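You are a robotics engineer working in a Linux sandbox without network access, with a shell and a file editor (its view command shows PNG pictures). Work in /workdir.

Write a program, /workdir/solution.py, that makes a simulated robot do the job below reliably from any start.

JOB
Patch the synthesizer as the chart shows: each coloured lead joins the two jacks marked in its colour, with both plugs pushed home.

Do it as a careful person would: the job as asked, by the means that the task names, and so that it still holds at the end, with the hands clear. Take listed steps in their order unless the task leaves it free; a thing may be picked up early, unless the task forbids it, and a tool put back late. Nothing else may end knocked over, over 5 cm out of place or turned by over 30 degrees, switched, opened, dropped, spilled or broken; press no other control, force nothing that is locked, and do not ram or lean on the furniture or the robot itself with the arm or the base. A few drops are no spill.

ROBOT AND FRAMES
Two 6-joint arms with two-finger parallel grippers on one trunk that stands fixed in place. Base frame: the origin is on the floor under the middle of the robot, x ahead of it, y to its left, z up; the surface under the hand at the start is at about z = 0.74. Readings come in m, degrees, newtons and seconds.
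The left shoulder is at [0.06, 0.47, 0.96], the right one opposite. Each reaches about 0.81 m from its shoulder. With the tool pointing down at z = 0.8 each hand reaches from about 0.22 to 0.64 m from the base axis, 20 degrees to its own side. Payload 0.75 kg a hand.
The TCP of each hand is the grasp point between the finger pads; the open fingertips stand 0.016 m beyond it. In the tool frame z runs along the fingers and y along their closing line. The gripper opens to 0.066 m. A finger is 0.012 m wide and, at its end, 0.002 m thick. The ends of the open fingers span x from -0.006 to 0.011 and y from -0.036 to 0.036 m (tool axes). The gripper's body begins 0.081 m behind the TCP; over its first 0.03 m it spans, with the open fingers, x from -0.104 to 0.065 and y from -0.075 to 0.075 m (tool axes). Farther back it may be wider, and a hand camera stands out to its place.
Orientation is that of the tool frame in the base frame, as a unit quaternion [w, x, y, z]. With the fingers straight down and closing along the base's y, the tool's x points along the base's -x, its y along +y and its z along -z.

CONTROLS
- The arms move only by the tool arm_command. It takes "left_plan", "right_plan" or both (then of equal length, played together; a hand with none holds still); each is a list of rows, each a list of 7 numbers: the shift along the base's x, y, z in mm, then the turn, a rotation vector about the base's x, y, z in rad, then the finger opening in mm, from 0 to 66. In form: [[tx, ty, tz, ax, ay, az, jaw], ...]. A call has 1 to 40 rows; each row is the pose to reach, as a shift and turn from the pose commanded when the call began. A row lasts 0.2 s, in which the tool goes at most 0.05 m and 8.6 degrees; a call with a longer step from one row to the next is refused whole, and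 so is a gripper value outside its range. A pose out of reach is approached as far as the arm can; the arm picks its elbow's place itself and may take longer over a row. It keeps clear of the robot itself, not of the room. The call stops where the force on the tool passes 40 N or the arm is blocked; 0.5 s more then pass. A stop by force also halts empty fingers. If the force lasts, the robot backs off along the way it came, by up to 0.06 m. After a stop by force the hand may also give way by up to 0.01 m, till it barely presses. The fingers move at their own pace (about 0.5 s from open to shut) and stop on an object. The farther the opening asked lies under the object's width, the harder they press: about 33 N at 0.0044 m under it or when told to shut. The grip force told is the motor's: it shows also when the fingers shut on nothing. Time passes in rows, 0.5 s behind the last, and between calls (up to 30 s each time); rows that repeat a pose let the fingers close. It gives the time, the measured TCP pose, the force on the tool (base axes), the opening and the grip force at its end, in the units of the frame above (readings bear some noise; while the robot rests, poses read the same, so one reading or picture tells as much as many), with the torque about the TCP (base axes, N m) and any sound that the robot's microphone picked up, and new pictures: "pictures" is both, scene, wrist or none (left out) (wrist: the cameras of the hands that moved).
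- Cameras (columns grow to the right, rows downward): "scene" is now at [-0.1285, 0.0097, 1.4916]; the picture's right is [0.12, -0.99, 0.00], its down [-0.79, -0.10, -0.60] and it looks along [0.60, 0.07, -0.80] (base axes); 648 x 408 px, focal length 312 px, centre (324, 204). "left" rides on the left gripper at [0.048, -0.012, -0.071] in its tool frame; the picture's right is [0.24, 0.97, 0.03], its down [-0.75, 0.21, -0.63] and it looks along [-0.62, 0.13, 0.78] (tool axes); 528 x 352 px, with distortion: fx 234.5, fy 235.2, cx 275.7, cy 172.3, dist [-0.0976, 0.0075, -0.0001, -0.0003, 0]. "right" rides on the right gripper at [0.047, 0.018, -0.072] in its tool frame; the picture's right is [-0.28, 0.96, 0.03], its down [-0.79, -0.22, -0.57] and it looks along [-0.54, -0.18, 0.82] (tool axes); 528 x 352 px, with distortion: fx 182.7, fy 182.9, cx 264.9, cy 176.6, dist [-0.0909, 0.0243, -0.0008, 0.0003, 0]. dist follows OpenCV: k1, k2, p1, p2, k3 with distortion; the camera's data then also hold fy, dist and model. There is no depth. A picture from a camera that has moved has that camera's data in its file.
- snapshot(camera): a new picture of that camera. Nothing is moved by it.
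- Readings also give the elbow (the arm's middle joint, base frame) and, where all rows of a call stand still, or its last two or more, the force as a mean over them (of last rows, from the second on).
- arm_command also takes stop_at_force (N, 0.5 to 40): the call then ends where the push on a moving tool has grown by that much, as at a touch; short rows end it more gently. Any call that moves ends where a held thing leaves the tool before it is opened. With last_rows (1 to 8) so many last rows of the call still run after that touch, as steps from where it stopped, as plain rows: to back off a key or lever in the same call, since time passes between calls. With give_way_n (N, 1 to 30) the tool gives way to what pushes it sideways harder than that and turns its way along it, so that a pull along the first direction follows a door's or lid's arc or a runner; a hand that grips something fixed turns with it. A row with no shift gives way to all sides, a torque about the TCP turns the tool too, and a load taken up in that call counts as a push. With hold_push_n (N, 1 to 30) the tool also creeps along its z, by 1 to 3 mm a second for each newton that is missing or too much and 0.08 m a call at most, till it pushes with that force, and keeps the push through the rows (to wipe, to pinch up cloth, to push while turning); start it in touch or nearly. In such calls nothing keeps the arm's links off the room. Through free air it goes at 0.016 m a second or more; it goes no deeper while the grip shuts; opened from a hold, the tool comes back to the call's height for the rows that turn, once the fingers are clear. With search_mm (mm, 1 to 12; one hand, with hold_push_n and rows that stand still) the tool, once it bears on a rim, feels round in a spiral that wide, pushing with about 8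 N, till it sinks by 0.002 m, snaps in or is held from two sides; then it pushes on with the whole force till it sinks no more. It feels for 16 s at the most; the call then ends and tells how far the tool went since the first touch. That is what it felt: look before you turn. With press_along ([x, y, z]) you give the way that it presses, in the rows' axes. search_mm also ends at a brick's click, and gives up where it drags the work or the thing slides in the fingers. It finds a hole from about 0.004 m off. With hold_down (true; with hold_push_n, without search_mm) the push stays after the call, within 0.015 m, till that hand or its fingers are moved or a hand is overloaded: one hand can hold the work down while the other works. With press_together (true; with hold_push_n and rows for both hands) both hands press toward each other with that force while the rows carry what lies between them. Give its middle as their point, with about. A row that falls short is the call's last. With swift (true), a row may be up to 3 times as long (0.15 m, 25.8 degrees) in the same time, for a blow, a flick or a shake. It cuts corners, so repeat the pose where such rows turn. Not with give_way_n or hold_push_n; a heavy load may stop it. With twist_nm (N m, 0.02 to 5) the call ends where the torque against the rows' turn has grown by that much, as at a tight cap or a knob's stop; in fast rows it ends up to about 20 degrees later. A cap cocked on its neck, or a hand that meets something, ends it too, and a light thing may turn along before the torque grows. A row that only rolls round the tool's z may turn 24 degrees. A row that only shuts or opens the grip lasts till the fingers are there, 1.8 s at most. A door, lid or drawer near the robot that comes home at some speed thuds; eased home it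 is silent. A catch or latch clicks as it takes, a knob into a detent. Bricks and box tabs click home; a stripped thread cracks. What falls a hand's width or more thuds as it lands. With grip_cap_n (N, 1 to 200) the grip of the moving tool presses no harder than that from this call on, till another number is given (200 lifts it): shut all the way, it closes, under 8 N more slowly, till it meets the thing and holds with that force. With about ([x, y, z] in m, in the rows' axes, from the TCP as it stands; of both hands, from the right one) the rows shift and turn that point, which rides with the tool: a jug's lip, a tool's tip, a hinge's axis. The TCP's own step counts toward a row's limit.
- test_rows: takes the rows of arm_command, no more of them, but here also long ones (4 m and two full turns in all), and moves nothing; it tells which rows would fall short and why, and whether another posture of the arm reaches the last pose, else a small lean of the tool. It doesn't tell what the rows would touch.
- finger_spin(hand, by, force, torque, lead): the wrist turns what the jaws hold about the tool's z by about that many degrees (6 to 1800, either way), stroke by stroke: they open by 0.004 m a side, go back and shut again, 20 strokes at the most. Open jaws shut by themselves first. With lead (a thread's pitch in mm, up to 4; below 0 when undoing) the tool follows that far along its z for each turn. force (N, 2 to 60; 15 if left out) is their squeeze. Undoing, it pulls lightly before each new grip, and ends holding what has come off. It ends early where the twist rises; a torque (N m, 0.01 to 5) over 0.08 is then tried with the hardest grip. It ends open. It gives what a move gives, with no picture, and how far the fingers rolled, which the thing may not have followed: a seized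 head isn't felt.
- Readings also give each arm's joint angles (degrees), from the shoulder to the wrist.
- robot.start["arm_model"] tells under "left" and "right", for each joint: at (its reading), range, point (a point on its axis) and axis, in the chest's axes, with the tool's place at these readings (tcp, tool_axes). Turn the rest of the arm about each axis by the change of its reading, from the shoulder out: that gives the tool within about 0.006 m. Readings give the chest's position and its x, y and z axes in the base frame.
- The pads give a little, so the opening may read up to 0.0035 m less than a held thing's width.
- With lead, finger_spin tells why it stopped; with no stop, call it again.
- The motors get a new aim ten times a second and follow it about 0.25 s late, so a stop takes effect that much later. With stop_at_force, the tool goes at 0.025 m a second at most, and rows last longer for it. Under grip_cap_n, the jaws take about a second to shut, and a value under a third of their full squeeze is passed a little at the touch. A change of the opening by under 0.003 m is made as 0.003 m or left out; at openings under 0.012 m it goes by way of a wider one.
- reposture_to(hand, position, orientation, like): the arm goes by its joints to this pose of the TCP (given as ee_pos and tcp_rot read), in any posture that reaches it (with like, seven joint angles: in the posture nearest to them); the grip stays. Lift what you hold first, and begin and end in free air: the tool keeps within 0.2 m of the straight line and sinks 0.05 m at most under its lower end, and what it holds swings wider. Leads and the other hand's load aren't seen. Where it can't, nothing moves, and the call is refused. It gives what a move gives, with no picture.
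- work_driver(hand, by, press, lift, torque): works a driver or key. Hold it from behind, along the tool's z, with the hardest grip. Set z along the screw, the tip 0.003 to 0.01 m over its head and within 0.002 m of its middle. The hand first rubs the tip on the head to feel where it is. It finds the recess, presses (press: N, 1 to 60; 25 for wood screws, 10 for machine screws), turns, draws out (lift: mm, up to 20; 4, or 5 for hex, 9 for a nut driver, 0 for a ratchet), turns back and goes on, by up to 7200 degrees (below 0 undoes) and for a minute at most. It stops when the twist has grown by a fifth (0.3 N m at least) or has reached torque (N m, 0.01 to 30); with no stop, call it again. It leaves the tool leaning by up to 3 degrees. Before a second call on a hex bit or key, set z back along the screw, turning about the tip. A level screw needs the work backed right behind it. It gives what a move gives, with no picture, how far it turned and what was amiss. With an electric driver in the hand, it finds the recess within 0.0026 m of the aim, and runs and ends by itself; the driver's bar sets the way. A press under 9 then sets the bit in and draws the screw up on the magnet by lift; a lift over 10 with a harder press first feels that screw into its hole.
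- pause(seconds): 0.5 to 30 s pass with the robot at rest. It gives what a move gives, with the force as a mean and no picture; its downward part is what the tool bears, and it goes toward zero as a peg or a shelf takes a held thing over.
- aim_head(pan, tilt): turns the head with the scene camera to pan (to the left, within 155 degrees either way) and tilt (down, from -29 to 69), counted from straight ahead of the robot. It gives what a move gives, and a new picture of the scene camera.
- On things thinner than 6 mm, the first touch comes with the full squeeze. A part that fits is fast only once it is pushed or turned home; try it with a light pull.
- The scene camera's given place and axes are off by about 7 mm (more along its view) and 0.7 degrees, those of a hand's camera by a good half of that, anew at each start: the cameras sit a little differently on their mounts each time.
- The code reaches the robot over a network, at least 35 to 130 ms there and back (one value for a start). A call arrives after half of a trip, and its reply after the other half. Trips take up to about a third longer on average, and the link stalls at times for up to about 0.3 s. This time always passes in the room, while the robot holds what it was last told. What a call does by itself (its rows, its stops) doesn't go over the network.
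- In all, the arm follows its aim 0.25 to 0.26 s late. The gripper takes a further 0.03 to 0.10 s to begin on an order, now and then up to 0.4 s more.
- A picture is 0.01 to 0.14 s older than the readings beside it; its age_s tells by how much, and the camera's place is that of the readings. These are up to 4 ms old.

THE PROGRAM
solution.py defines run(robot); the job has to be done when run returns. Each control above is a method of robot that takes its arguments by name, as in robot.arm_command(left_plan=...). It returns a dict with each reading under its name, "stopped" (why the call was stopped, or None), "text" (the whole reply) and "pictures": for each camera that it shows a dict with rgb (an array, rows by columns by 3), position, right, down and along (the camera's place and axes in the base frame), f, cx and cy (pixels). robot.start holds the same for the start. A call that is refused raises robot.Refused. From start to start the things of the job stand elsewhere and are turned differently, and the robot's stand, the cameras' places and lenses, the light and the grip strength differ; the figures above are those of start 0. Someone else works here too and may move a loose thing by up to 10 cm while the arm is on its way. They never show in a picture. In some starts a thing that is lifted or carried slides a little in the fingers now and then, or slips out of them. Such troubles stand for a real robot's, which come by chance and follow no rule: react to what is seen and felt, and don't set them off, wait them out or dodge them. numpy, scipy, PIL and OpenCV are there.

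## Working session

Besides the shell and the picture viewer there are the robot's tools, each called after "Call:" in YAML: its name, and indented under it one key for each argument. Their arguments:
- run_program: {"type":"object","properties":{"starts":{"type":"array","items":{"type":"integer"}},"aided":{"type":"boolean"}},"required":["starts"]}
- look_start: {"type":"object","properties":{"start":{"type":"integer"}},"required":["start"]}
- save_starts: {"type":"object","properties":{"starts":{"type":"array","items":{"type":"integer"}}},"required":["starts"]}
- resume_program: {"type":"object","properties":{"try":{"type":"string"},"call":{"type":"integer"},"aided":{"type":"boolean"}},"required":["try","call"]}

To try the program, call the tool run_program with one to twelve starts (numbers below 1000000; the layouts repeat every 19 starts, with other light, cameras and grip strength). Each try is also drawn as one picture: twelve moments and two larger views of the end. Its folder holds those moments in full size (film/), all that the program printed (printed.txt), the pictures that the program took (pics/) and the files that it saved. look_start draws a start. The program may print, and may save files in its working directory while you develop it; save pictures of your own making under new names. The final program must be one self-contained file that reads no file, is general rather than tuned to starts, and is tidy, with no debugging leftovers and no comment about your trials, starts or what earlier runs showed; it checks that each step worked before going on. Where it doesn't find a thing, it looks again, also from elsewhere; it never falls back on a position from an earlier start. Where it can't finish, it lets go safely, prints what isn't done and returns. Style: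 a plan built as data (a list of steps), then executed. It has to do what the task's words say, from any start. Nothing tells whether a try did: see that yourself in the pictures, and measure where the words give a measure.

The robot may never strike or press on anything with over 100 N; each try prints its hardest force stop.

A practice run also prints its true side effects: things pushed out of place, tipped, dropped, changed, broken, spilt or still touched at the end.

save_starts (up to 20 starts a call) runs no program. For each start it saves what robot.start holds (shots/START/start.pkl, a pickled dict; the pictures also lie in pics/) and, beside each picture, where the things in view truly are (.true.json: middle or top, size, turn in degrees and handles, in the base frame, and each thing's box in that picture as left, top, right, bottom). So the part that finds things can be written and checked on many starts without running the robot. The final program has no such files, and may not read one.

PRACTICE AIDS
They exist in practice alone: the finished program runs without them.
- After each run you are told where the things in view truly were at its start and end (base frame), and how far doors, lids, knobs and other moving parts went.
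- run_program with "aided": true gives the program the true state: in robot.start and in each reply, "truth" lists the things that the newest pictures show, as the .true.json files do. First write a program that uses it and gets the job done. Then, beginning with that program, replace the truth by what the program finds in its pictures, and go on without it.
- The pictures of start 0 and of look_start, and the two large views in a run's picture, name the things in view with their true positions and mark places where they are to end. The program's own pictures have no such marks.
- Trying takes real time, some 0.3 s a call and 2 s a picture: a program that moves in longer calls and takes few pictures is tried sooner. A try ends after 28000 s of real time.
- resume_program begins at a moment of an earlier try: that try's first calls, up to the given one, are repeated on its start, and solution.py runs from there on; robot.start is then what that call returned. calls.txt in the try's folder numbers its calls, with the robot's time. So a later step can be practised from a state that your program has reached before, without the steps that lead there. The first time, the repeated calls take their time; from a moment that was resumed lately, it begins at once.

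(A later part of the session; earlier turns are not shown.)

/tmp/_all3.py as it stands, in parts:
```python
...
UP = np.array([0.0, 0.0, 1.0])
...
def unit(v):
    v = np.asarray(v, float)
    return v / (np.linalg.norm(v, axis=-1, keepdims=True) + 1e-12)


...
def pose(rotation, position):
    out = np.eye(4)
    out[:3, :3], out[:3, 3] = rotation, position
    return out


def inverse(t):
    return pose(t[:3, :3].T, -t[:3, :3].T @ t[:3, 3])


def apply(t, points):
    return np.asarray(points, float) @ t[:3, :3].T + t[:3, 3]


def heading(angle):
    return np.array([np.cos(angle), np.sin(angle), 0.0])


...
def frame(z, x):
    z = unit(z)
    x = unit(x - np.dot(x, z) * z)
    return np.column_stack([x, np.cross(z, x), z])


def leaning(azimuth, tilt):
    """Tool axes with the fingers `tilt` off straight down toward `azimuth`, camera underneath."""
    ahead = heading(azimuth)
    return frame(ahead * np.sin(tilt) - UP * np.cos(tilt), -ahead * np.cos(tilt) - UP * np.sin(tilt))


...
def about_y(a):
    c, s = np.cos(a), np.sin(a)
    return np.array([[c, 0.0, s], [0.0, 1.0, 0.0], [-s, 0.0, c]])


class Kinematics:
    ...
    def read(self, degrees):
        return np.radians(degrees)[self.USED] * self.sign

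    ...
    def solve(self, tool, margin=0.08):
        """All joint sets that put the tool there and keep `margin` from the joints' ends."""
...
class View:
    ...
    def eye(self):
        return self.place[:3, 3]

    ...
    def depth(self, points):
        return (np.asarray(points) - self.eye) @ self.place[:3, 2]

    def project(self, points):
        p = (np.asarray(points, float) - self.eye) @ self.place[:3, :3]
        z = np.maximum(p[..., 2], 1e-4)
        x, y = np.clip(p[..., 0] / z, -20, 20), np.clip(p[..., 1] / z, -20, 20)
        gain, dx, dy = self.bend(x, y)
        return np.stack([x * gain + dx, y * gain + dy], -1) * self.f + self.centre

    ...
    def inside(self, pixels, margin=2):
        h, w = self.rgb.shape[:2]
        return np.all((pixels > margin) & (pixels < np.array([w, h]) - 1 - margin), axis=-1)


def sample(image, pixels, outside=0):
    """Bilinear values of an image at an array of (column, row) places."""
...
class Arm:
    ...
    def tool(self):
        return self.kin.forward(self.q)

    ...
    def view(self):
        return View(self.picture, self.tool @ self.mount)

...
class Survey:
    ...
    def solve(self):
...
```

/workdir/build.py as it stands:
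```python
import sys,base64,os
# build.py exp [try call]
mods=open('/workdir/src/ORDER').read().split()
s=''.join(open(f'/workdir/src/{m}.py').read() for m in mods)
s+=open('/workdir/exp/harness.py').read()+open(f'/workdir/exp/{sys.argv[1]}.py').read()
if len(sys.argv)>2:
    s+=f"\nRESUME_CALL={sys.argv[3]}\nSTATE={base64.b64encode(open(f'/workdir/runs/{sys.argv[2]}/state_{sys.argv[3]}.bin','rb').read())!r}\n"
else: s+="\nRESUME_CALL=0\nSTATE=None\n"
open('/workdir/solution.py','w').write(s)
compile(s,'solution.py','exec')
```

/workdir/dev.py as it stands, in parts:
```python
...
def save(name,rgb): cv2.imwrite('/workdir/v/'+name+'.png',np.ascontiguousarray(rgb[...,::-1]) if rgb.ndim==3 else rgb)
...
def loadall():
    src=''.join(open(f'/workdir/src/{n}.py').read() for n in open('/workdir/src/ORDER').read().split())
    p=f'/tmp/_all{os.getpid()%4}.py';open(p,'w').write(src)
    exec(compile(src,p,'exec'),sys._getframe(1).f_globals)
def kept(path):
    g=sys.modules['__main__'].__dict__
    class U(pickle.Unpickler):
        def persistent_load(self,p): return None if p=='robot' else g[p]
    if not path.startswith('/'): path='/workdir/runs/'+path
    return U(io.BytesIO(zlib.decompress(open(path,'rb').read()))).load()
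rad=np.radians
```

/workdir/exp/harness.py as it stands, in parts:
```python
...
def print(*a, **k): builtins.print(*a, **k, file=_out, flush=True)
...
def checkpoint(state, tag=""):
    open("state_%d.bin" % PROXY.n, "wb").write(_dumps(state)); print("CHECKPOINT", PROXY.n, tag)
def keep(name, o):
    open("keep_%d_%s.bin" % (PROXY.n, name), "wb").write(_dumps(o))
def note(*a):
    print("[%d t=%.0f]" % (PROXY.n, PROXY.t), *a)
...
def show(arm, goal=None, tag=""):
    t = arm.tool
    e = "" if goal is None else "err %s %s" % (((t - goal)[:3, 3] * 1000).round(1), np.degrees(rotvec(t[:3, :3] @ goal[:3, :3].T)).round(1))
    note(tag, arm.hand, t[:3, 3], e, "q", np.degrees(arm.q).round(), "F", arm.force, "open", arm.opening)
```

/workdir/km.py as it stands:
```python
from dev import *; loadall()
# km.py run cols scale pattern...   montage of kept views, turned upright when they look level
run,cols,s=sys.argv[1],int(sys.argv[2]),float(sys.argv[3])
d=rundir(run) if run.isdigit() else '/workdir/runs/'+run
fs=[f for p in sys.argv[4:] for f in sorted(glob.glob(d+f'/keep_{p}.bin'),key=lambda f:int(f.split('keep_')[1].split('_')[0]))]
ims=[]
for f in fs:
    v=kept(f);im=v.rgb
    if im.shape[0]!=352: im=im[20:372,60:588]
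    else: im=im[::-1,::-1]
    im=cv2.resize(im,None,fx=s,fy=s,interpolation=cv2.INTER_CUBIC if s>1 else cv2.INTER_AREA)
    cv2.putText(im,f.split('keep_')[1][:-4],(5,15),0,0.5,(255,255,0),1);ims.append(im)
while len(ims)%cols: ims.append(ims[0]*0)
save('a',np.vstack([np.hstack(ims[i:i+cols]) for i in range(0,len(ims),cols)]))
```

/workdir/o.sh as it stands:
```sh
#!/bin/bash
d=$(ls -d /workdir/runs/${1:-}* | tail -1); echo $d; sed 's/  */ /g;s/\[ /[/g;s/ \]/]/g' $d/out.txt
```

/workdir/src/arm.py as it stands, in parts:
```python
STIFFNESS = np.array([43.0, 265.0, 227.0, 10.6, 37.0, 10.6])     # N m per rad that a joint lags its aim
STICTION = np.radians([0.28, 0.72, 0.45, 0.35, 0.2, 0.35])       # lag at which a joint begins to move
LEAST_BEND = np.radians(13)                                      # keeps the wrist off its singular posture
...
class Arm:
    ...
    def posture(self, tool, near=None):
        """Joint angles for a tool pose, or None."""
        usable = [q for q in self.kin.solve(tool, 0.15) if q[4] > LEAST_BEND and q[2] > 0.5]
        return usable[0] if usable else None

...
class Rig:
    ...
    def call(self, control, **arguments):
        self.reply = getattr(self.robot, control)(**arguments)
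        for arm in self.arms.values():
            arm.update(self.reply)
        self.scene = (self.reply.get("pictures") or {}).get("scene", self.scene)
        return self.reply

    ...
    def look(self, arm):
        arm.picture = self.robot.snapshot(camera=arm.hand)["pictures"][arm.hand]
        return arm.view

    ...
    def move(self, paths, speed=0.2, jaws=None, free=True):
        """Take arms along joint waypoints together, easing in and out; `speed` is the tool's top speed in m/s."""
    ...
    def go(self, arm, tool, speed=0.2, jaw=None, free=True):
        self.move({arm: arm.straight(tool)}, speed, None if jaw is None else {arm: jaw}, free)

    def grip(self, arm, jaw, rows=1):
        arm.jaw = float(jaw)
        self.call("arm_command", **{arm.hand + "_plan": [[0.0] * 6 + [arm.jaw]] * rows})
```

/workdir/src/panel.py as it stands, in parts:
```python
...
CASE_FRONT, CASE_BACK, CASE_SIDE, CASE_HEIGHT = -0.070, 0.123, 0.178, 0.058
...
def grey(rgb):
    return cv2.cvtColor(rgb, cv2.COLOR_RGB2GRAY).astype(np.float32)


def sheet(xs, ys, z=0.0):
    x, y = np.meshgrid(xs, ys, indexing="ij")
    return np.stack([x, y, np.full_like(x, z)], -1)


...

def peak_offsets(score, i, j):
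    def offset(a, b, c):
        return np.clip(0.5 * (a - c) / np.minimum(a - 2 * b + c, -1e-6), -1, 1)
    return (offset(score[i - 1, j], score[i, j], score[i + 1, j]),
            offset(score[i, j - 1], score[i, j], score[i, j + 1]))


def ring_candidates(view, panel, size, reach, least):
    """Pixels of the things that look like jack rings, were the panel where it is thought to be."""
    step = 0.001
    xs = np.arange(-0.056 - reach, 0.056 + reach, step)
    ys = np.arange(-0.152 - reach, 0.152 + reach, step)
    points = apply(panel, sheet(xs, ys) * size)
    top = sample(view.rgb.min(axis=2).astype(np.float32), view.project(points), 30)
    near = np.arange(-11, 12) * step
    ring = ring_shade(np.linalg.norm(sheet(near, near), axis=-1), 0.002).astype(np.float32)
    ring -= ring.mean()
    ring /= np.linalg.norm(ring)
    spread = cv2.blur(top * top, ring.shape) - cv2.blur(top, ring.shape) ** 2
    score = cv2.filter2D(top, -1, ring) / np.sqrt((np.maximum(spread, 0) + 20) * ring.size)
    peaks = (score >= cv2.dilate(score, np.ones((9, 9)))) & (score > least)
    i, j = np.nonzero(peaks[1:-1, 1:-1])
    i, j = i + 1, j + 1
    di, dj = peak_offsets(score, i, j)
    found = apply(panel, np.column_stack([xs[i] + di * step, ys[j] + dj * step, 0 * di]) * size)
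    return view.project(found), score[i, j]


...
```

View /workdir/v/a.png

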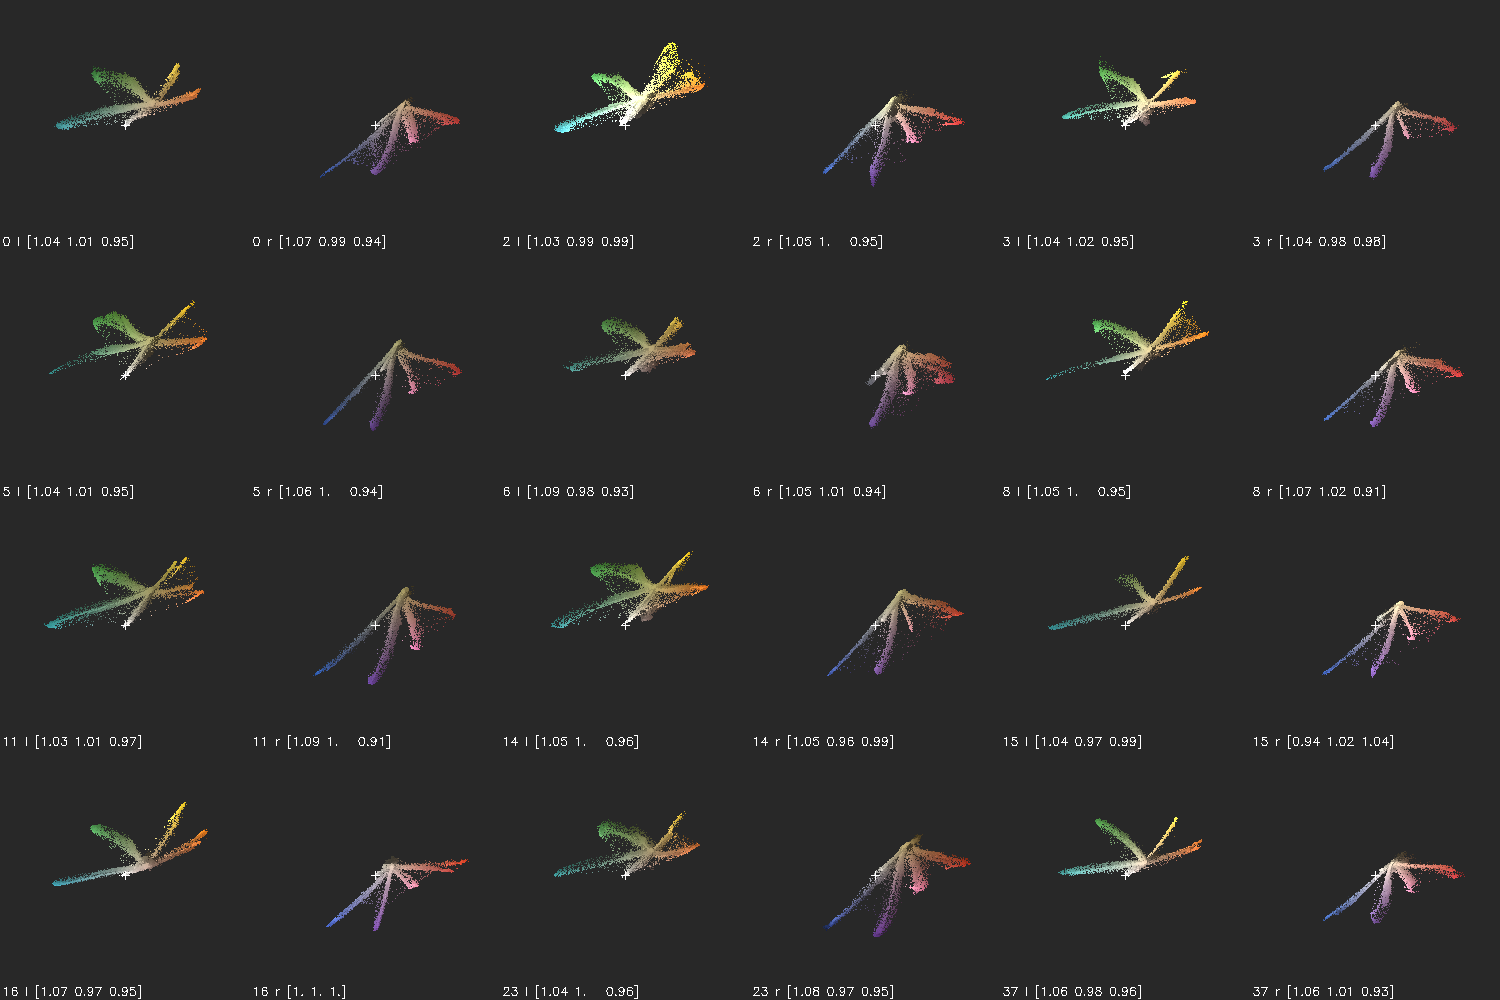

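```bash
cd /workdir && cat > t.py <<'E'
from dev import *; loadall()
ims=[]
for n,x,y in (('83_bL',215,110),('89_dL',195,115),('98_gL',195,115)):
    v=kept(f'007_start0/keep_{n}.bin');im=v.rgb[::-1,::-1]
    x={'83_bL':195}.get(n,x)
    ims.append(cv2.resize(im[y:y+225,x:x+90],None,fx=4,fy=4,interpolation=cv2.INTER_CUBIC))
v=kept(f'007_start0/keep_83_bL.bin');im=v.rgb[::-1,::-1]
ims.append(cv2.resize(im[125:350,350:440],None,fx=4,fy=4,interpolation=cv2.INTER_CUBIC))
save('a',np.hstack(ims))
E
python t.py
```

```text
(no output)
```

View /workdir/v/a.png

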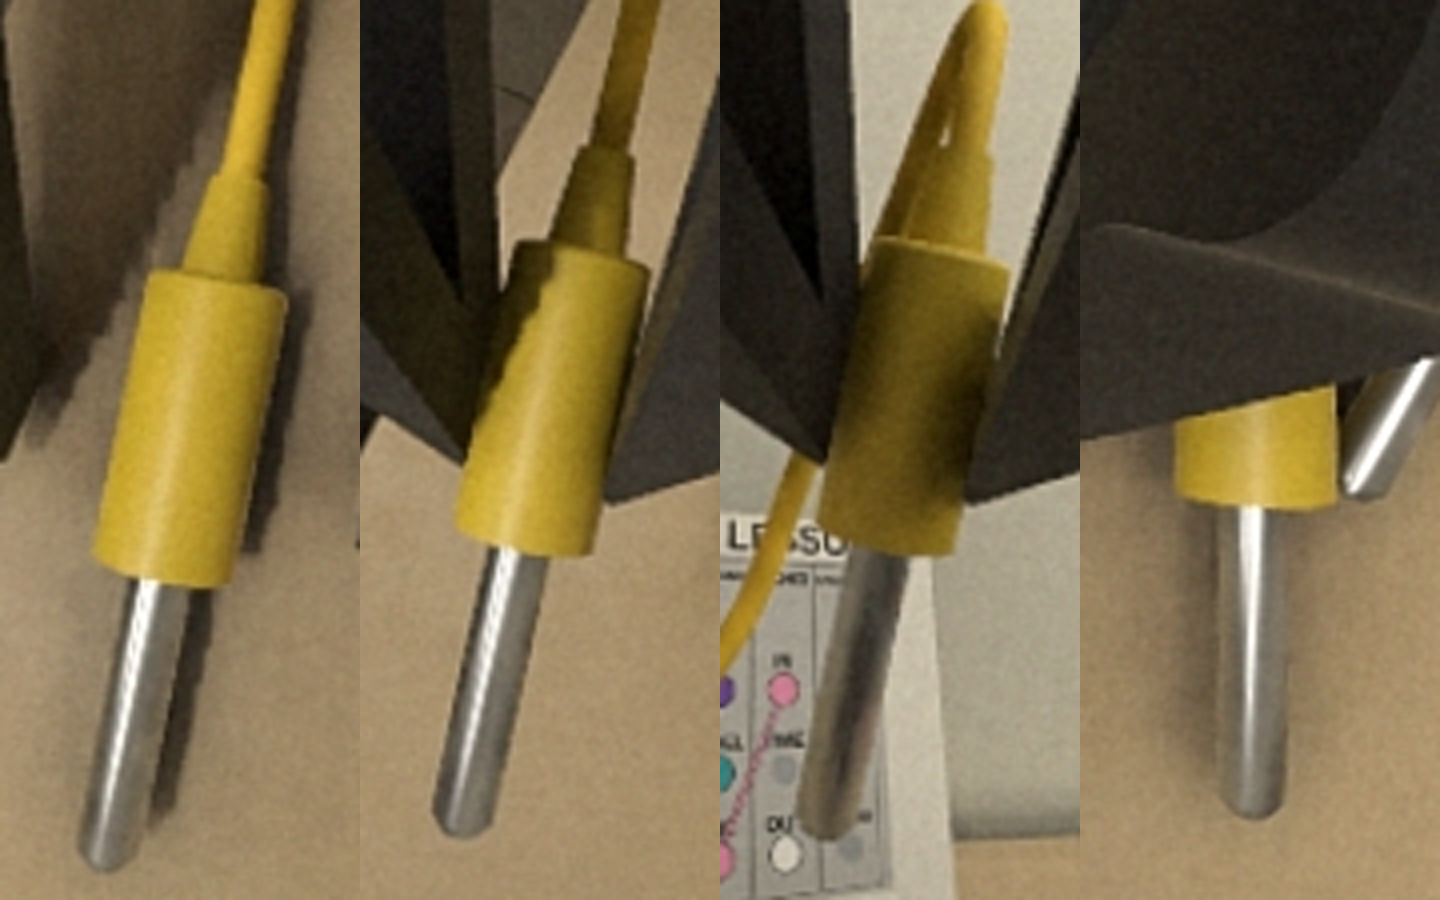

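```bash
cd /workdir && cat > src/colour.py <<'E'


# Lead colours as places in the chroma plane (toward red, toward yellow-green) of a white-balanced picture.
PALETTE = {"red": (0.66, 0.04), "orange": (0.60, 0.26), "yellow": (0.45, 0.50), "green": (-0.22, 0.42),
           "teal": (-0.53, -0.01), "blue": (-0.40, -0.38), "purple": (0.0, -0.41), "pink": (0.31, -0.12),
           "white": (0.0, 0.0)}


def chroma(rgb):
    rgb = np.asarray(rgb, np.float32)
    plane = np.array([[1.0, 0.0], [-0.5, 0.866], [-0.5, -0.866]], np.float32)
    return rgb @ plane / np.hypot(rgb.max(axis=-1, keepdims=True), 25)


class Tint:
    """How one camera renders white and the table."""

    def __init__(self):
        self.whites, self.tables = [], []
        self.gain, self.table = np.ones(3, np.float32), np.array([0.22, 0.2])

    def learn(self, view, panel, size):
        def colours(points):
            points = apply(panel, points.reshape(-1, 3) * size)
            pixels = view.project(points)
            values = sample(view.rgb, pixels[view.inside(pixels) & (view.depth(points) > 0)]).astype(np.float32)
            return values[np.argsort(values.sum(axis=1))]

        face = colours(sheet(np.arange(-0.055, 0.068, 0.0015), np.arange(-0.15, 0.15, 0.0015)))
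        self.whites.append(unit(face[int(0.85 * len(face)):int(0.98 * len(face))].mean(axis=0)))
        white = np.median(self.whites, axis=0)
        self.gain = (white.mean() / white).astype(np.float32)
        beside = np.r_[-0.34:-0.2:0.01, 0.2:0.34:0.01]
        table = colours(sheet(np.arange(-0.14, 0.1, 0.01), beside, -CASE_HEIGHT))
        table = table[(table.max(axis=1) > 90) & (table.max(axis=1) < 250)]
        if len(table) > 60:
            self.tables.append(np.median(table, axis=0))
            self.table = np.median(chroma(np.array(self.tables) * self.gain), axis=0)

    def likeness(self, rgb, colour):
        """From 0 to 1: how much each pixel looks like this lead and not like another, the table or grey."""
        rgb = rgb * self.gain
        shades = np.array(list(PALETTE.values()) + [self.table, self.table * 1.2], np.float32)
        votes = np.exp((chroma(rgb) @ shades.T - 0.5 * np.sum(shades ** 2, axis=1)) / 0.011)
        share = votes[..., list(PALETTE).index(colour)] / votes.sum(axis=-1)
        return share * np.clip(rgb.max(axis=-1) / 50 - 1, 0, 1) if colour == "white" else share
E
cat > src/plug.py <<'E'


# A plug's frame has its origin in the body's front face and z toward the tip; nominal measures.
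PIN_LENGTH, PIN_RADIUS, BODY_LENGTH, BODY_RADIUS, TAIL_LENGTH = 0.028, 0.003, 0.0255, 0.00665, 0.0365
CABLE_RADIUS, CABLE_LENGTH = 0.0021, 0.33
SIDE, FRONT, REAR = 0, 1, -1


def contour_marks():
    """Places on a plug's outline: (along the axis, radius, kind, sine of the angle round it, is coloured)."""
    marks = [(s, BODY_RADIUS, SIDE, 1, 1) for s in np.linspace(0.002 - BODY_LENGTH, -0.002, 8)]
    marks += [(-BODY_LENGTH - s, 0.00425 - 0.13 * s, SIDE, 1, 1) for s in (0.005, 0.007, 0.009)]
    marks += [(0, BODY_RADIUS, FRONT, sine, 1) for sine in (0.1, 0.3, 0.55, 0.7, 0.82)]
    marks += [(-BODY_LENGTH, BODY_RADIUS, REAR, sine, 1) for sine in (0.76, 0.84)]
    marks += [(s, PIN_RADIUS, SIDE, 1, 0) for s in np.linspace(0.009, PIN_LENGTH - 0.003, 6)]
    marks += [(PIN_LENGTH, 0.0018, FRONT, sine, 0) for sine in (0.15, 0.45)]
    return np.vstack([marks, np.array(marks) * [1, 1, 1, -1, 1]])


MARKS = contour_marks()
COLOURED = MARKS[:, 4] > 0


def outline(eye, points, axes, size, marks):
    """For plugs seen from `eye`: the marks' places and their outward directions across the line of sight."""
    along, radius, kind, sine = marks[:, 0] * size, marks[:, 1] * size, marks[:, 2], marks[:, 3]
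    to_eye = eye - points
    height = np.sum(to_eye * axes, axis=1, keepdims=True)
    near = to_eye - height * axes
    distance = np.maximum(np.linalg.norm(near, axis=1, keepdims=True), 0.01)
    near = near / distance
    cosine = np.where(kind == SIDE, radius / distance, np.sqrt(1 - sine ** 2) * kind * np.sign(along - height))
    sine = np.sign(sine) * np.sqrt(1 - cosine ** 2)
    near, across, axes = near[:, None], np.cross(axes, near)[:, None], axes[:, None]
    radial = cosine[..., None] * near + sine[..., None] * across
    places = points[:, None] + along[:, None] * axes + radius[:, None] * radial
    sight = places - eye
    rim = unit(np.sum(sight * radial, -1, keepdims=True) * axes - np.sum(sight * axes, -1, keepdims=True) * radial)
    rim *= np.sign(np.sum(rim * axes, -1, keepdims=True)) * kind[:, None]
    return places, np.where((kind == SIDE)[:, None], radial, rim)


def varied(plug, changes):
    """Places and axes of a plug after (tilt to x, tilt to y, shift x, y, z) in its own frame."""
    tilt = np.linalg.norm(changes[:, :2], axis=1, keepdims=True)
    return apply(plug, changes[:, 2:]), np.hstack([changes[:, :2] * np.sinc(tilt / np.pi), np.cos(tilt)]) @ plug[:3, :3].T


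def varied_pose(plug, change):
    points, axes = varied(plug, change[None])
    return pose(frame(axes[0], plug[:3, 0]), points[0])


class Shot:
    """A view made ready for finding the plugs of one colour."""

    def __init__(self, view, tint, colour, size):
        self.view, self.size, self.colour = view, size, colour
        self.image = cv2.GaussianBlur(view.rgb.astype(np.float32), (0, 0), 0.7)
        self.like = tint.likeness(self.image, colour)
        self.layers = np.dstack([np.sqrt(self.image + 10), self.like])

    def scores(self, points, axes):
        """From 0 to 1: how much of each plug's outline is an edge with the lead's colour on its inner side."""
        places, outward = outline(self.view.eye, points, axes, self.size, MARKS[COLOURED][::2])
        step = np.maximum(0.0016, 1.2 * np.linalg.norm(points - self.view.eye, axis=1) / self.view.f[0])[:, None, None]
        inner, outer = (sample(self.layers, self.view.project(places + way * step * outward)) for way in (-1, 1))
        contrast = np.sum((inner[..., :3] - outer[..., :3]) ** 2, axis=-1)
        contrast = contrast / (contrast + 0.7)
        if self.colour != "white":
            contrast = 0.25 * contrast + 0.75 * (1 - outer[..., 3])
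        stations = np.array([-0.033, -0.028, -0.02, -0.012, -0.005, 0.012, 0.018, 0.024]) * self.size
        core = sample(self.like, self.view.project(points[:, None] + stations[:, None] * axes[:, None]))
        bare_pin = 1 - 0.3 * core[:, 5:].mean(axis=1) * (self.colour != "white")
        return (0.75 * np.mean(inner[..., 3] * contrast, axis=1) + 0.25) * core[:, :5].mean(axis=1) * bare_pin

    def edges(self, plug, reach):
        """Edges near the outline: places, outward directions, how far out each lies, a pixel's size there, trust."""
        places, outward = (a[0] for a in outline(self.view.eye, plug[None, :3, 3], plug[None, :3, 2], self.size, MARKS))
        pixels = self.view.project(places)
        normals = self.view.project(places + 0.001 * outward) - pixels
        scale = 0.001 / (np.linalg.norm(normals, axis=1) + 1e-6)
        offsets = np.arange(-14, 15) * 0.5
        lines = sample(np.dstack([self.image, self.like]), pixels[:, None] + offsets[:, None] * unit(normals)[:, None])
        slope = np.linalg.norm(lines[:, 5:-3, :3] - lines[:, 3:-5, :3], axis=-1)
        inner, outer = lines[:, :-8, 3], lines[:, 8:, 3] * (0.3 if self.colour == "white" else 0.9)
        fitting = np.where(COLOURED[:, None], inner * (1 - outer), 0.5)
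        peaks = (slope > np.roll(slope, 1, axis=1)) & (slope >= np.roll(slope, -1, axis=1))
        merit = peaks * fitting * slope ** 2 / (slope ** 2 + 100) * np.exp(-0.5 * (offsets[4:-4] / reach) ** 2)
        rows, best = np.arange(len(MARKS)), 1 + np.argmax(merit[:, 1:-1], axis=1)
        found = offsets[4 + best] + 0.5 * vertex(slope[rows, best - 1], slope[rows, best], slope[rows, best + 1])
        seen = self.view.inside(pixels, 5) & (self.view.depth(places) > 0.02)
        return places, outward, found * scale, scale, merit[rows, best] * seen


def search_plug(shots, guess, spread, count=1200):
    """The change to a guessed plug pose that best matches the shots; `spread` is the guess's doubt."""
    dice = np.random.default_rng(0)
    changes = dice.normal(size=(count, 5)) * spread * 1.3
    step = np.minimum(spread, [0.15, 0.15, 0.004, 0.004, 0.004])
    for shrink in (1.0, 0.6, 0.35, 0.2, 0.0):
        merit = np.mean([shot.scores(*varied(guess, changes)) for shot in shots], axis=0)
        best = changes[np.argsort(0.008 * np.sum((changes / spread) ** 2, axis=1) - merit)[:20]]
        changes = np.vstack([best, np.repeat(best, 14, axis=0) + dice.normal(size=(280, 5)) * step * shrink])
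    return best[0]


def refine_plug(shots, guess, spread, change, slack=0.001):
    """Fit the outline to the edges. All shots but the first may be out of place by `slack`."""
    doubt = np.r_[spread, np.tile([0.25, slack, slack, slack], len(shots))]
    doubt[6:9] = 1e-6
    values = np.r_[change, np.zeros(4 * len(shots))]
    for reach in (3.0, 3.0, 2.0, 2.0, 1.3, 1.0, 1.0):
        plug = varied_pose(guess, values[:5])
        axis = plug[:3, 2]
        spins = np.cross(axis, varied(guess, values[:5] + 1e-4 * np.eye(5)[:2])[1]) / 1e-4
        firmness, pull = np.diag(doubt ** -2.0), -values / doubt ** 2
        for first, shot in zip(range(5, len(values), 4), shots):
            shifted = pose(plug[:3, :3], plug[:3, 3] + values[first + 1:first + 4])
            places, outward, miss, scale, trust = shot.edges(shifted, reach)
            slope = np.zeros((len(MARKS), len(values)))
            slope[:, :2], slope[:, 2:5] = np.cross(places - shifted[:3, 3], outward) @ spins.T, outward @ guess[:3, :3]
            slope[:, first], slope[:, first + 1:first + 4] = scale * COLOURED, outward
            miss = miss - values[first] * slope[:, first]
            weight = trust / (0.4 * scale) ** 2 / (1 + (miss / scale / (0.5 * reach)) ** 2)
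            firmness, pull = firmness + slope.T * weight @ slope, pull + slope.T * weight @ miss
        values = values + np.linalg.solve(firmness, pull)
    return varied_pose(guess, values[:5])


def find_plug(shots, guess, spread, slack=0.001):
    """The pose of the plug near a guess, and how well each shot shows it."""
    spread = np.asarray(spread, float)
    plug = refine_plug(shots, guess, spread, search_plug(shots, guess, spread), slack)
    return plug, [float(shot.scores(plug[None, :3, 3], plug[None, :3, 2])[0]) for shot in shots]
E
python - <<'E'
s=open('/workdir/src/panel.py').read()
s=s.replace('''def peak_offsets(score, i, j):
    def offset(a, b, c):
        return np.clip(0.5 * (a - c) / np.minimum(a - 2 * b + c, -1e-6), -1, 1)
    return (offset(score[i - 1, j], score[i, j], score[i + 1, j]),
            offset(score[i, j - 1], score[i, j], score[i, j + 1]))
''','''def vertex(a, b, c):
    """Where between three evenly spaced values their peak lies, from -1 to 1."""
    return np.clip(0.5 * (a - c) / np.minimum(a - 2 * b + c, -1e-6), -1, 1)
''').replace('''    di, dj = peak_offsets(score, i, j)
''','''    di, dj = vertex(score[i - 1, j], score[i, j], score[i + 1, j]), vertex(score[i, j - 1], score[i, j], score[i, j + 1])
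''')
open('/workdir/src/panel.py','w').write(s)
E
echo "kin cam panel colour plug arm calib" > src/ORDER
cat >> dev.py <<'E'
def drawplug(view,plug,size,px=300,label='',span=.05):
    g=sys.modules['__main__'].__dict__
    P,_=g['outline'](view.eye,plug[None,:3,3],plug[None,:3,2],size,g['MARKS']);p=view.project(P[0])
    c=view.project(plug[:3,3]-.004*plug[:3,2]);half=max(np.abs(p-c).max()*1.35,20)
    k=px/2/half;sg=-1 if view.rgb.shape[0]==352 else 1
    M=np.array([[sg*k,0,px/2-sg*k*c[0]],[0,sg*k,px/2-sg*k*c[1]]])
    im=cv2.warpAffine(view.rgb,M,(px,px),flags=cv2.INTER_CUBIC)
    for q in p@M[:,:2].T+M[:,2]: cv2.circle(im,tuple(int(round(x*16)) for x in q),16,(0,255,255),-1,cv2.LINE_AA,4)
    cv2.putText(im,label,(3,12),0,.4,(255,255,0),1)
    return im
def grid(ims,cols,name='a'):
    ims=list(ims)
    while len(ims)%cols: ims.append(ims[0]*0)
    save(name,np.vstack([np.hstack(ims[i:i+cols]) for i in range(0,len(ims),cols)]))
E
cat > t.py <<'E'
from dev import *; loadall()
rig,sv=kept('007_start0/state_112.bin');L=rig.arms['left']
tl=Tint();tl.learn(kept('008_start0/keep_87_scanleft.bin'),sv.panel,sv.size);print(tl.gain,tl.table,sv.size)
ims=[]
for n in ('77_aL','83_bL','86_cL','89_dL','92_eL','95_fL','98_gL'):
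    v=kept(f'007_start0/keep_{n}.bin');tool=v.place@inverse(L.mount)
    g=tool@pose(about_y(rad(57)),[.001,0,.0125])@pose(np.eye(3),[0,0,.012])
    if n=='77_aL': g[2,3]-=.022
    t=time.time();sh=Shot(v,tl,'yellow',sv.size);t1=time.time()
    p,sc=find_plug([sh],g,[.2,.1,.005,.005,.005])
    h=inverse(tool)@p
    print(n,sc,h[:3,3]*1e3,np.degrees([np.arctan2(h[0,2],h[2,2]),h[1,2]]),'tip',apply(h,[0,0,PIN_LENGTH*sv.size])*1e3,'world',p[:3,3],p[:3,2],round(t1-t,2),round(time.time()-t1,2))
    ims.append(drawplug(v,p,sv.size,380,n))
print(sv.table)
grid(ims,4)
E
python t.py
```

```text
[0.9632 0.9908 1.0499] [0.2224 0.1448] 1.0273588795519994
77_aL [0.8921619653701782] [-0.8913  1.1381 37.4723] [44.6924 -1.919 ] tip [19.3285  0.1747 57.9104] world [0.3233 0.3267 0.7448] [ 0.2348 -0.9494 -0.2087] 0.03 0.02
83_bL [0.8949259519577026] [13.9048 -0.4827 16.5368] [55.1868 -0.8937] tip [37.5193 -0.9314 32.9574] world [0.3233 0.3262 0.7474] [ 0.2152 -0.9764 -0.0168] 0.02 0.02
86_cL [0.8979041576385498] [13.0559 -6.6494 16.7639] [55.0823 -1.5457] tip [36.6348 -7.4254 33.2235] world [0.3246 0.3265 0.7472] [ 0.2143 -0.9767 -0.0107] 0.02 0.02
89_dL [0.8196837306022644] [12.783  -0.0579 16.1215] [52.2848  0.1163] tip [35.5386  0.0005 33.7187] world [0.3236 0.3271 0.8364] [ 0.2185 -0.9742 -0.0564] 0.02 0.02
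92_eL [0.8725070357322693] [13.1957 -0.1852 15.7733] [54.3413 -0.073 ] tip [36.5682 -0.2218 32.5426] world [0.3271 0.3248 0.979 ] [ 0.2189 -0.9756 -0.017 ] 0.02 0.03
95_fL [0.8656748533248901] [13.1553 -0.147  15.9149] [54.3029 -0.0907] tip [36.5166 -0.1925 32.6999] world [0.3244 0.3222 1.1165] [ 0.207  -0.9782 -0.0157] 0.02 0.03
98_gL [0.8932703733444214] [ 9.3769 -0.1319 21.1861] [38.2148 -0.9937] tip [27.1692 -0.6308 43.7841] world [0.3877 0.1301 1.1055] [ 0.2608 -0.1566 -0.9526] 0.02 0.03
0.7380580883784609
```

View /workdir/v/a.png

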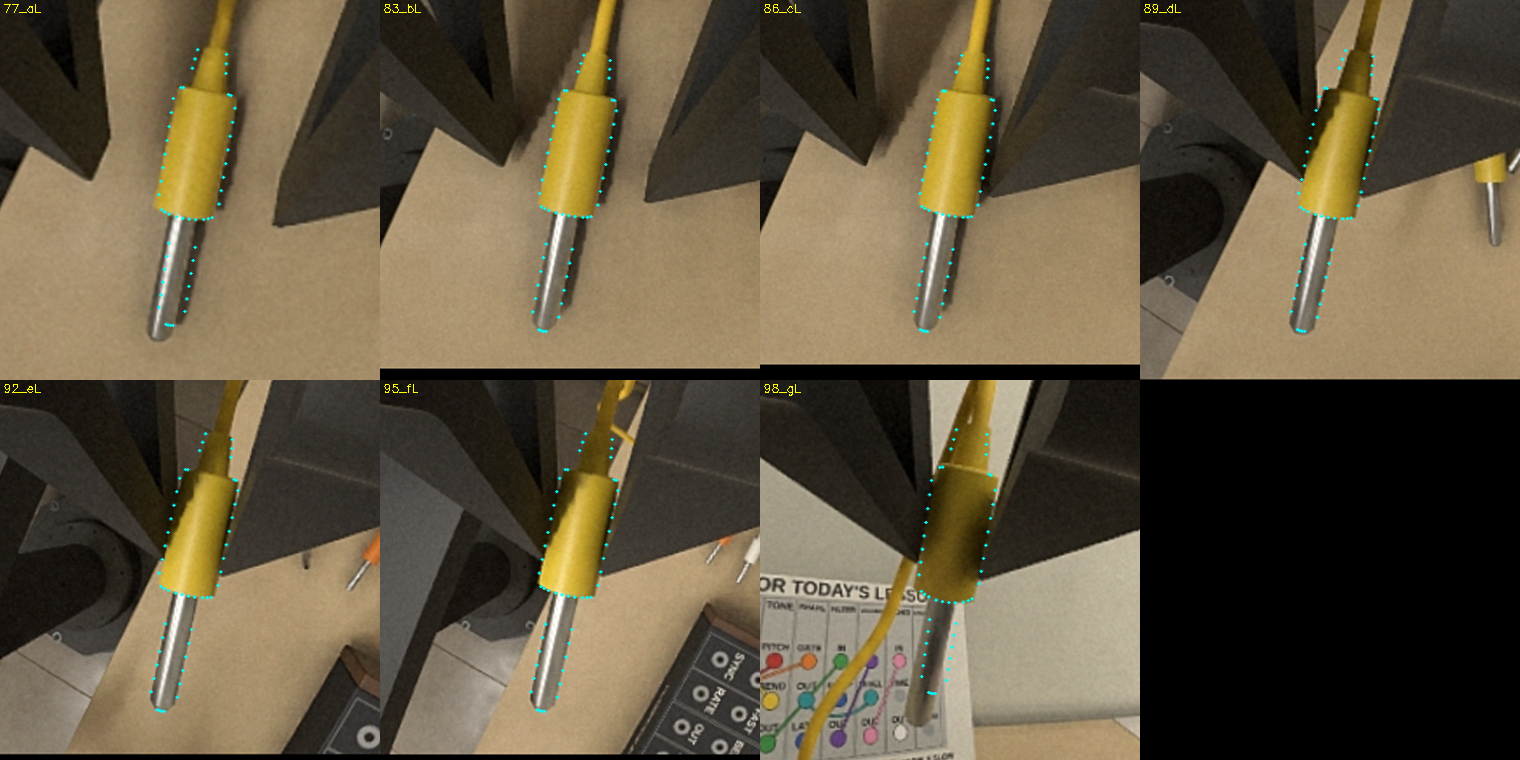

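```bash
cd /workdir && python - <<'E'
s=open('/workdir/src/plug.py').read()
s=s.replace("""            weight = trust / (0.4 * scale) ** 2 / (1 + (miss / scale / (0.5 * reach)) ** 2)
""","""            weight = trust * (COLOURED | (reach < 1.5)) / (0.4 * scale) ** 2 / (1 + (miss / scale / (0.5 * reach)) ** 2)
""")
open('/workdir/src/plug.py','w').write(s)
s=open('/workdir/src/arm.py').read()
s=s.replace("0.45, 0.35, 0.2, 0.35]","0.45, 0.1, 0.2, 0.35]")
open('/workdir/src/arm.py','w').write(s)
E
cat >> exp/harness.py <<'E'
def grasp_on(plug,s,h,phi,depth=.009):
    a=plug[:3,2];h=unit(h-np.dot(h,a)*a)
    ax=frame(a*np.cos(phi)+h*np.sin(phi),a*np.sin(phi)-h*np.cos(phi))
    return pose(ax,plug[:3,3]+a*s-ax@[.002,0,depth])
def moved(T,d): return pose(T[:3,:3],T[:3,3]+d)
def pshow(tag,p,arm,sc=None):
    h=inverse(arm.tool)@p
    note(tag,np.round(sc,2) if sc else '',p[:3,3],p[:3,2],'in',arm.hand,(h[:3,3]*1e3).round(1),np.degrees([np.arctan2(h[0,2],h[2,2]),h[1,2]]).round(1))
E
cat > exp/e7.py <<'E'
def main(robot,state):
    rig,sv=state
    L,R=rig.arms["left"],rig.arms["right"]
    for a in (L,R): a.lag_error[:,3]*=.3
    tint={L:Tint(),R:Tint()};tint[L].gain=np.float32([.96,.99,1.05]);tint[R].gain=np.float32([.935,1.01,1.06])
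    def shot(a,tag):
        v=rig.look(a);keep(tag+a.hand[0],v);return Shot(v,tint[a],'yellow',sv.size)
    held=pose(about_y(rad(54.3)),[.0132,-.00015,.0158])
    rig.move({L:[L.posture(pose(leaning(rad(-40),rad(55)),[.33,.12,1.21]))]},.12)
    p=L.tool@held
    g=pose(frame(-UP,heading(0)),p[:3,3]+heading(rad(-40))*.04-UP*.275)
    az=heading(rad(65))
    G=grasp_on(g,.018,az,rad(55))
    rig.move({R:[R.posture(moved(G,-az*.08+UP*.01))]},.12);rig.call("pause",seconds=1.5)
    p,sc=find_plug([shot(R,'a')],g,[.1,.1,.025,.025,.025]);pshow('far',p,R,sc);note(g[:3,3])
    for d in (.025,0,0):
        G=grasp_on(p,.018,az,rad(55))
        rig.go(R,moved(G,-az*d),.08,jaw=44);show(R,moved(G,-az*d))
        p,sc=find_plug([shot(R,'b')],p,[.07,.07,.005,.005,.005]);pshow('near',p,R,sc)
    rig.grip(R,0);show(R)
    p,sc=find_plug([shot(R,'c')],p,[.07,.07,.005,.005,.005]);pshow('held',p,R,sc)
    robot.snapshot(camera="scene")
    checkpoint((rig,sv,tint,held,inverse(R.tool)@p))
E
python build.py e7 007_start0 112
```

```text
(no output)
```

Call:
resume_program:
  try: "007_start0"
  call: 112

```text
start 0: the program ran to its end; ended at 134 s after 1 calls; force stops 1, the hardest at 52 N; side effects: patch yellow a is still touched; picture: runs/009_start0/film.png
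truly, at the start (base frame, m): red patch lead middle [0.455, -0.305, 0.743]; red plug middle [0.41, -0.213, 0.747], turned 5.0 degrees; red plug middle [0.47, -0.182, 0.747], turned 179.0 degrees; orange patch lead middle [0.455, 0.467, 0.743]; orange plug middle [0.398, 0.38, 0.747], turned -9.0 degrees; orange plug middle [0.447, 0.344, 0.747], turned 147.0 degrees; yellow patch lead middle [0.321, 0.441, 0.743]; yellow plug middle [0.33, 0.324, 0.747], turned -169.0 degrees; yellow plug middle [0.383, 0.348, 0.747], turned -158.0 degrees; green patch lead middle [0.613, 0.449, 0.743]; green plug middle [0.578, 0.348, 0.747], turned 162.0 degrees; green plug middle [0.593, 0.337, 0.747], turned 15.0 degrees; teal patch lead middle [0.677, 0.425, 0.743]; teal plug middle [0.637, 0.321, 0.747], turned 75.0 degrees; teal plug middle [0.688, 0.31, 0.747], turned 171.0 degrees; blue patch lead middle [0.501, -0.273, 0.745]
truly, at the end (base frame, m): red patch lead middle [0.455, -0.305, 0.743]; red plug middle [0.41, -0.213, 0.747], turned 5.0 degrees; red plug middle [0.47, -0.182, 0.747], turned 179.0 degrees; orange patch lead middle [0.455, 0.466, 0.743]; orange plug middle [0.398, 0.38, 0.747], turned 18.0 degrees; orange plug middle [0.447, 0.344, 0.747], turned 102.0 degrees; yellow patch lead middle [0.372, 0.099, 1.111]; yellow plug middle [0.341, 0.104, 1.195], turned 129.0 degrees; yellow plug middle [0.379, 0.084, 0.921], turned -2.0 degrees; green patch lead middle [0.613, 0.449, 0.743]; green plug middle [0.578, 0.348, 0.747], turned 162.0 degrees; green plug middle [0.593, 0.337, 0.747], turned 15.0 degrees; teal patch lead middle [0.677, 0.425, 0.743]; teal plug middle [0.637, 0.321, 0.747], turned 75.0 degrees; teal plug middle [0.688, 0.31, 0.747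], turned 171.0 degrees; blue patch lead middle [0.501, -0.273, 0.745]
^^^^^^^^^^^^^^^^^
  File "solution.py", line 890, in main
    rig.move({R:[R.posture(moved(G,-az*.08+UP*.01))]},.12);rig.call("pause",seconds=1.5)
    ~~~~~~~~^^^^^^^^^^^^^^^^^^^^^^^^^^^^^^^^^^^^^^^^^^^^^^
  File "solution.py", line 686, in move
    dense[arm] = np.vstack([corners[:1]] + [np.linspace(a, b, 2 + int(np.abs(b - a).max() / 0.1))[1:]
                                                                             ~~^~~
TypeError: unsupported operand type(s) for -: 'NoneType' and 'float'
```

```bash
cd /workdir && ./o.sh && python km.py 9 3 1 '*'
```

```text
/workdir/runs/009_start0
Traceback (most recent call last):
 File "solution.py", line 860, in run
 main(PROXY, _Unpickler(io.BytesIO(zlib.decompress(base64.b64decode(STATE)))).load() if STATE else None)
 ~~~~^^^^^^^^^^^^^^^^^^^^^^^^^^^^^^^^^^^^^^^^^^^^^^^^^^^^^^^^^^^^^^^^^^^^^^^^^^^^^^^^^^^^^^^^^^^^^^^^^^^
 File "solution.py", line 890, in main
 rig.move({R:[R.posture(moved(G,-az*.08+UP*.01))]},.12);rig.call("pause",seconds=1.5)
 ~~~~~~~~^^^^^^^^^^^^^^^^^^^^^^^^^^^^^^^^^^^^^^^^^^^^^^
 File "solution.py", line 686, in move
 dense[arm] = np.vstack([corners[:1]] + [np.linspace(a, b, 2 + int(np.abs(b - a).max() / 0.1))[1:]
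 ~~^~~
TypeError: unsupported operand type(s) for -: 'NoneType' and 'float'
Traceback (most recent call last):
  File "/workdir/km.py", line 14, in <module>
    save('a',np.vstack([np.hstack(ims[i:i+cols]) for i in range(0,len(ims),cols)]))
             ~~~~~~~~~^^^^^^^^^^^^^^^^^^^^^^^^^^^^^^^^^^^^^^^^^^^^^^^^^^^^^^^^^^^^
ValueError: need at least one array to concatenate
```

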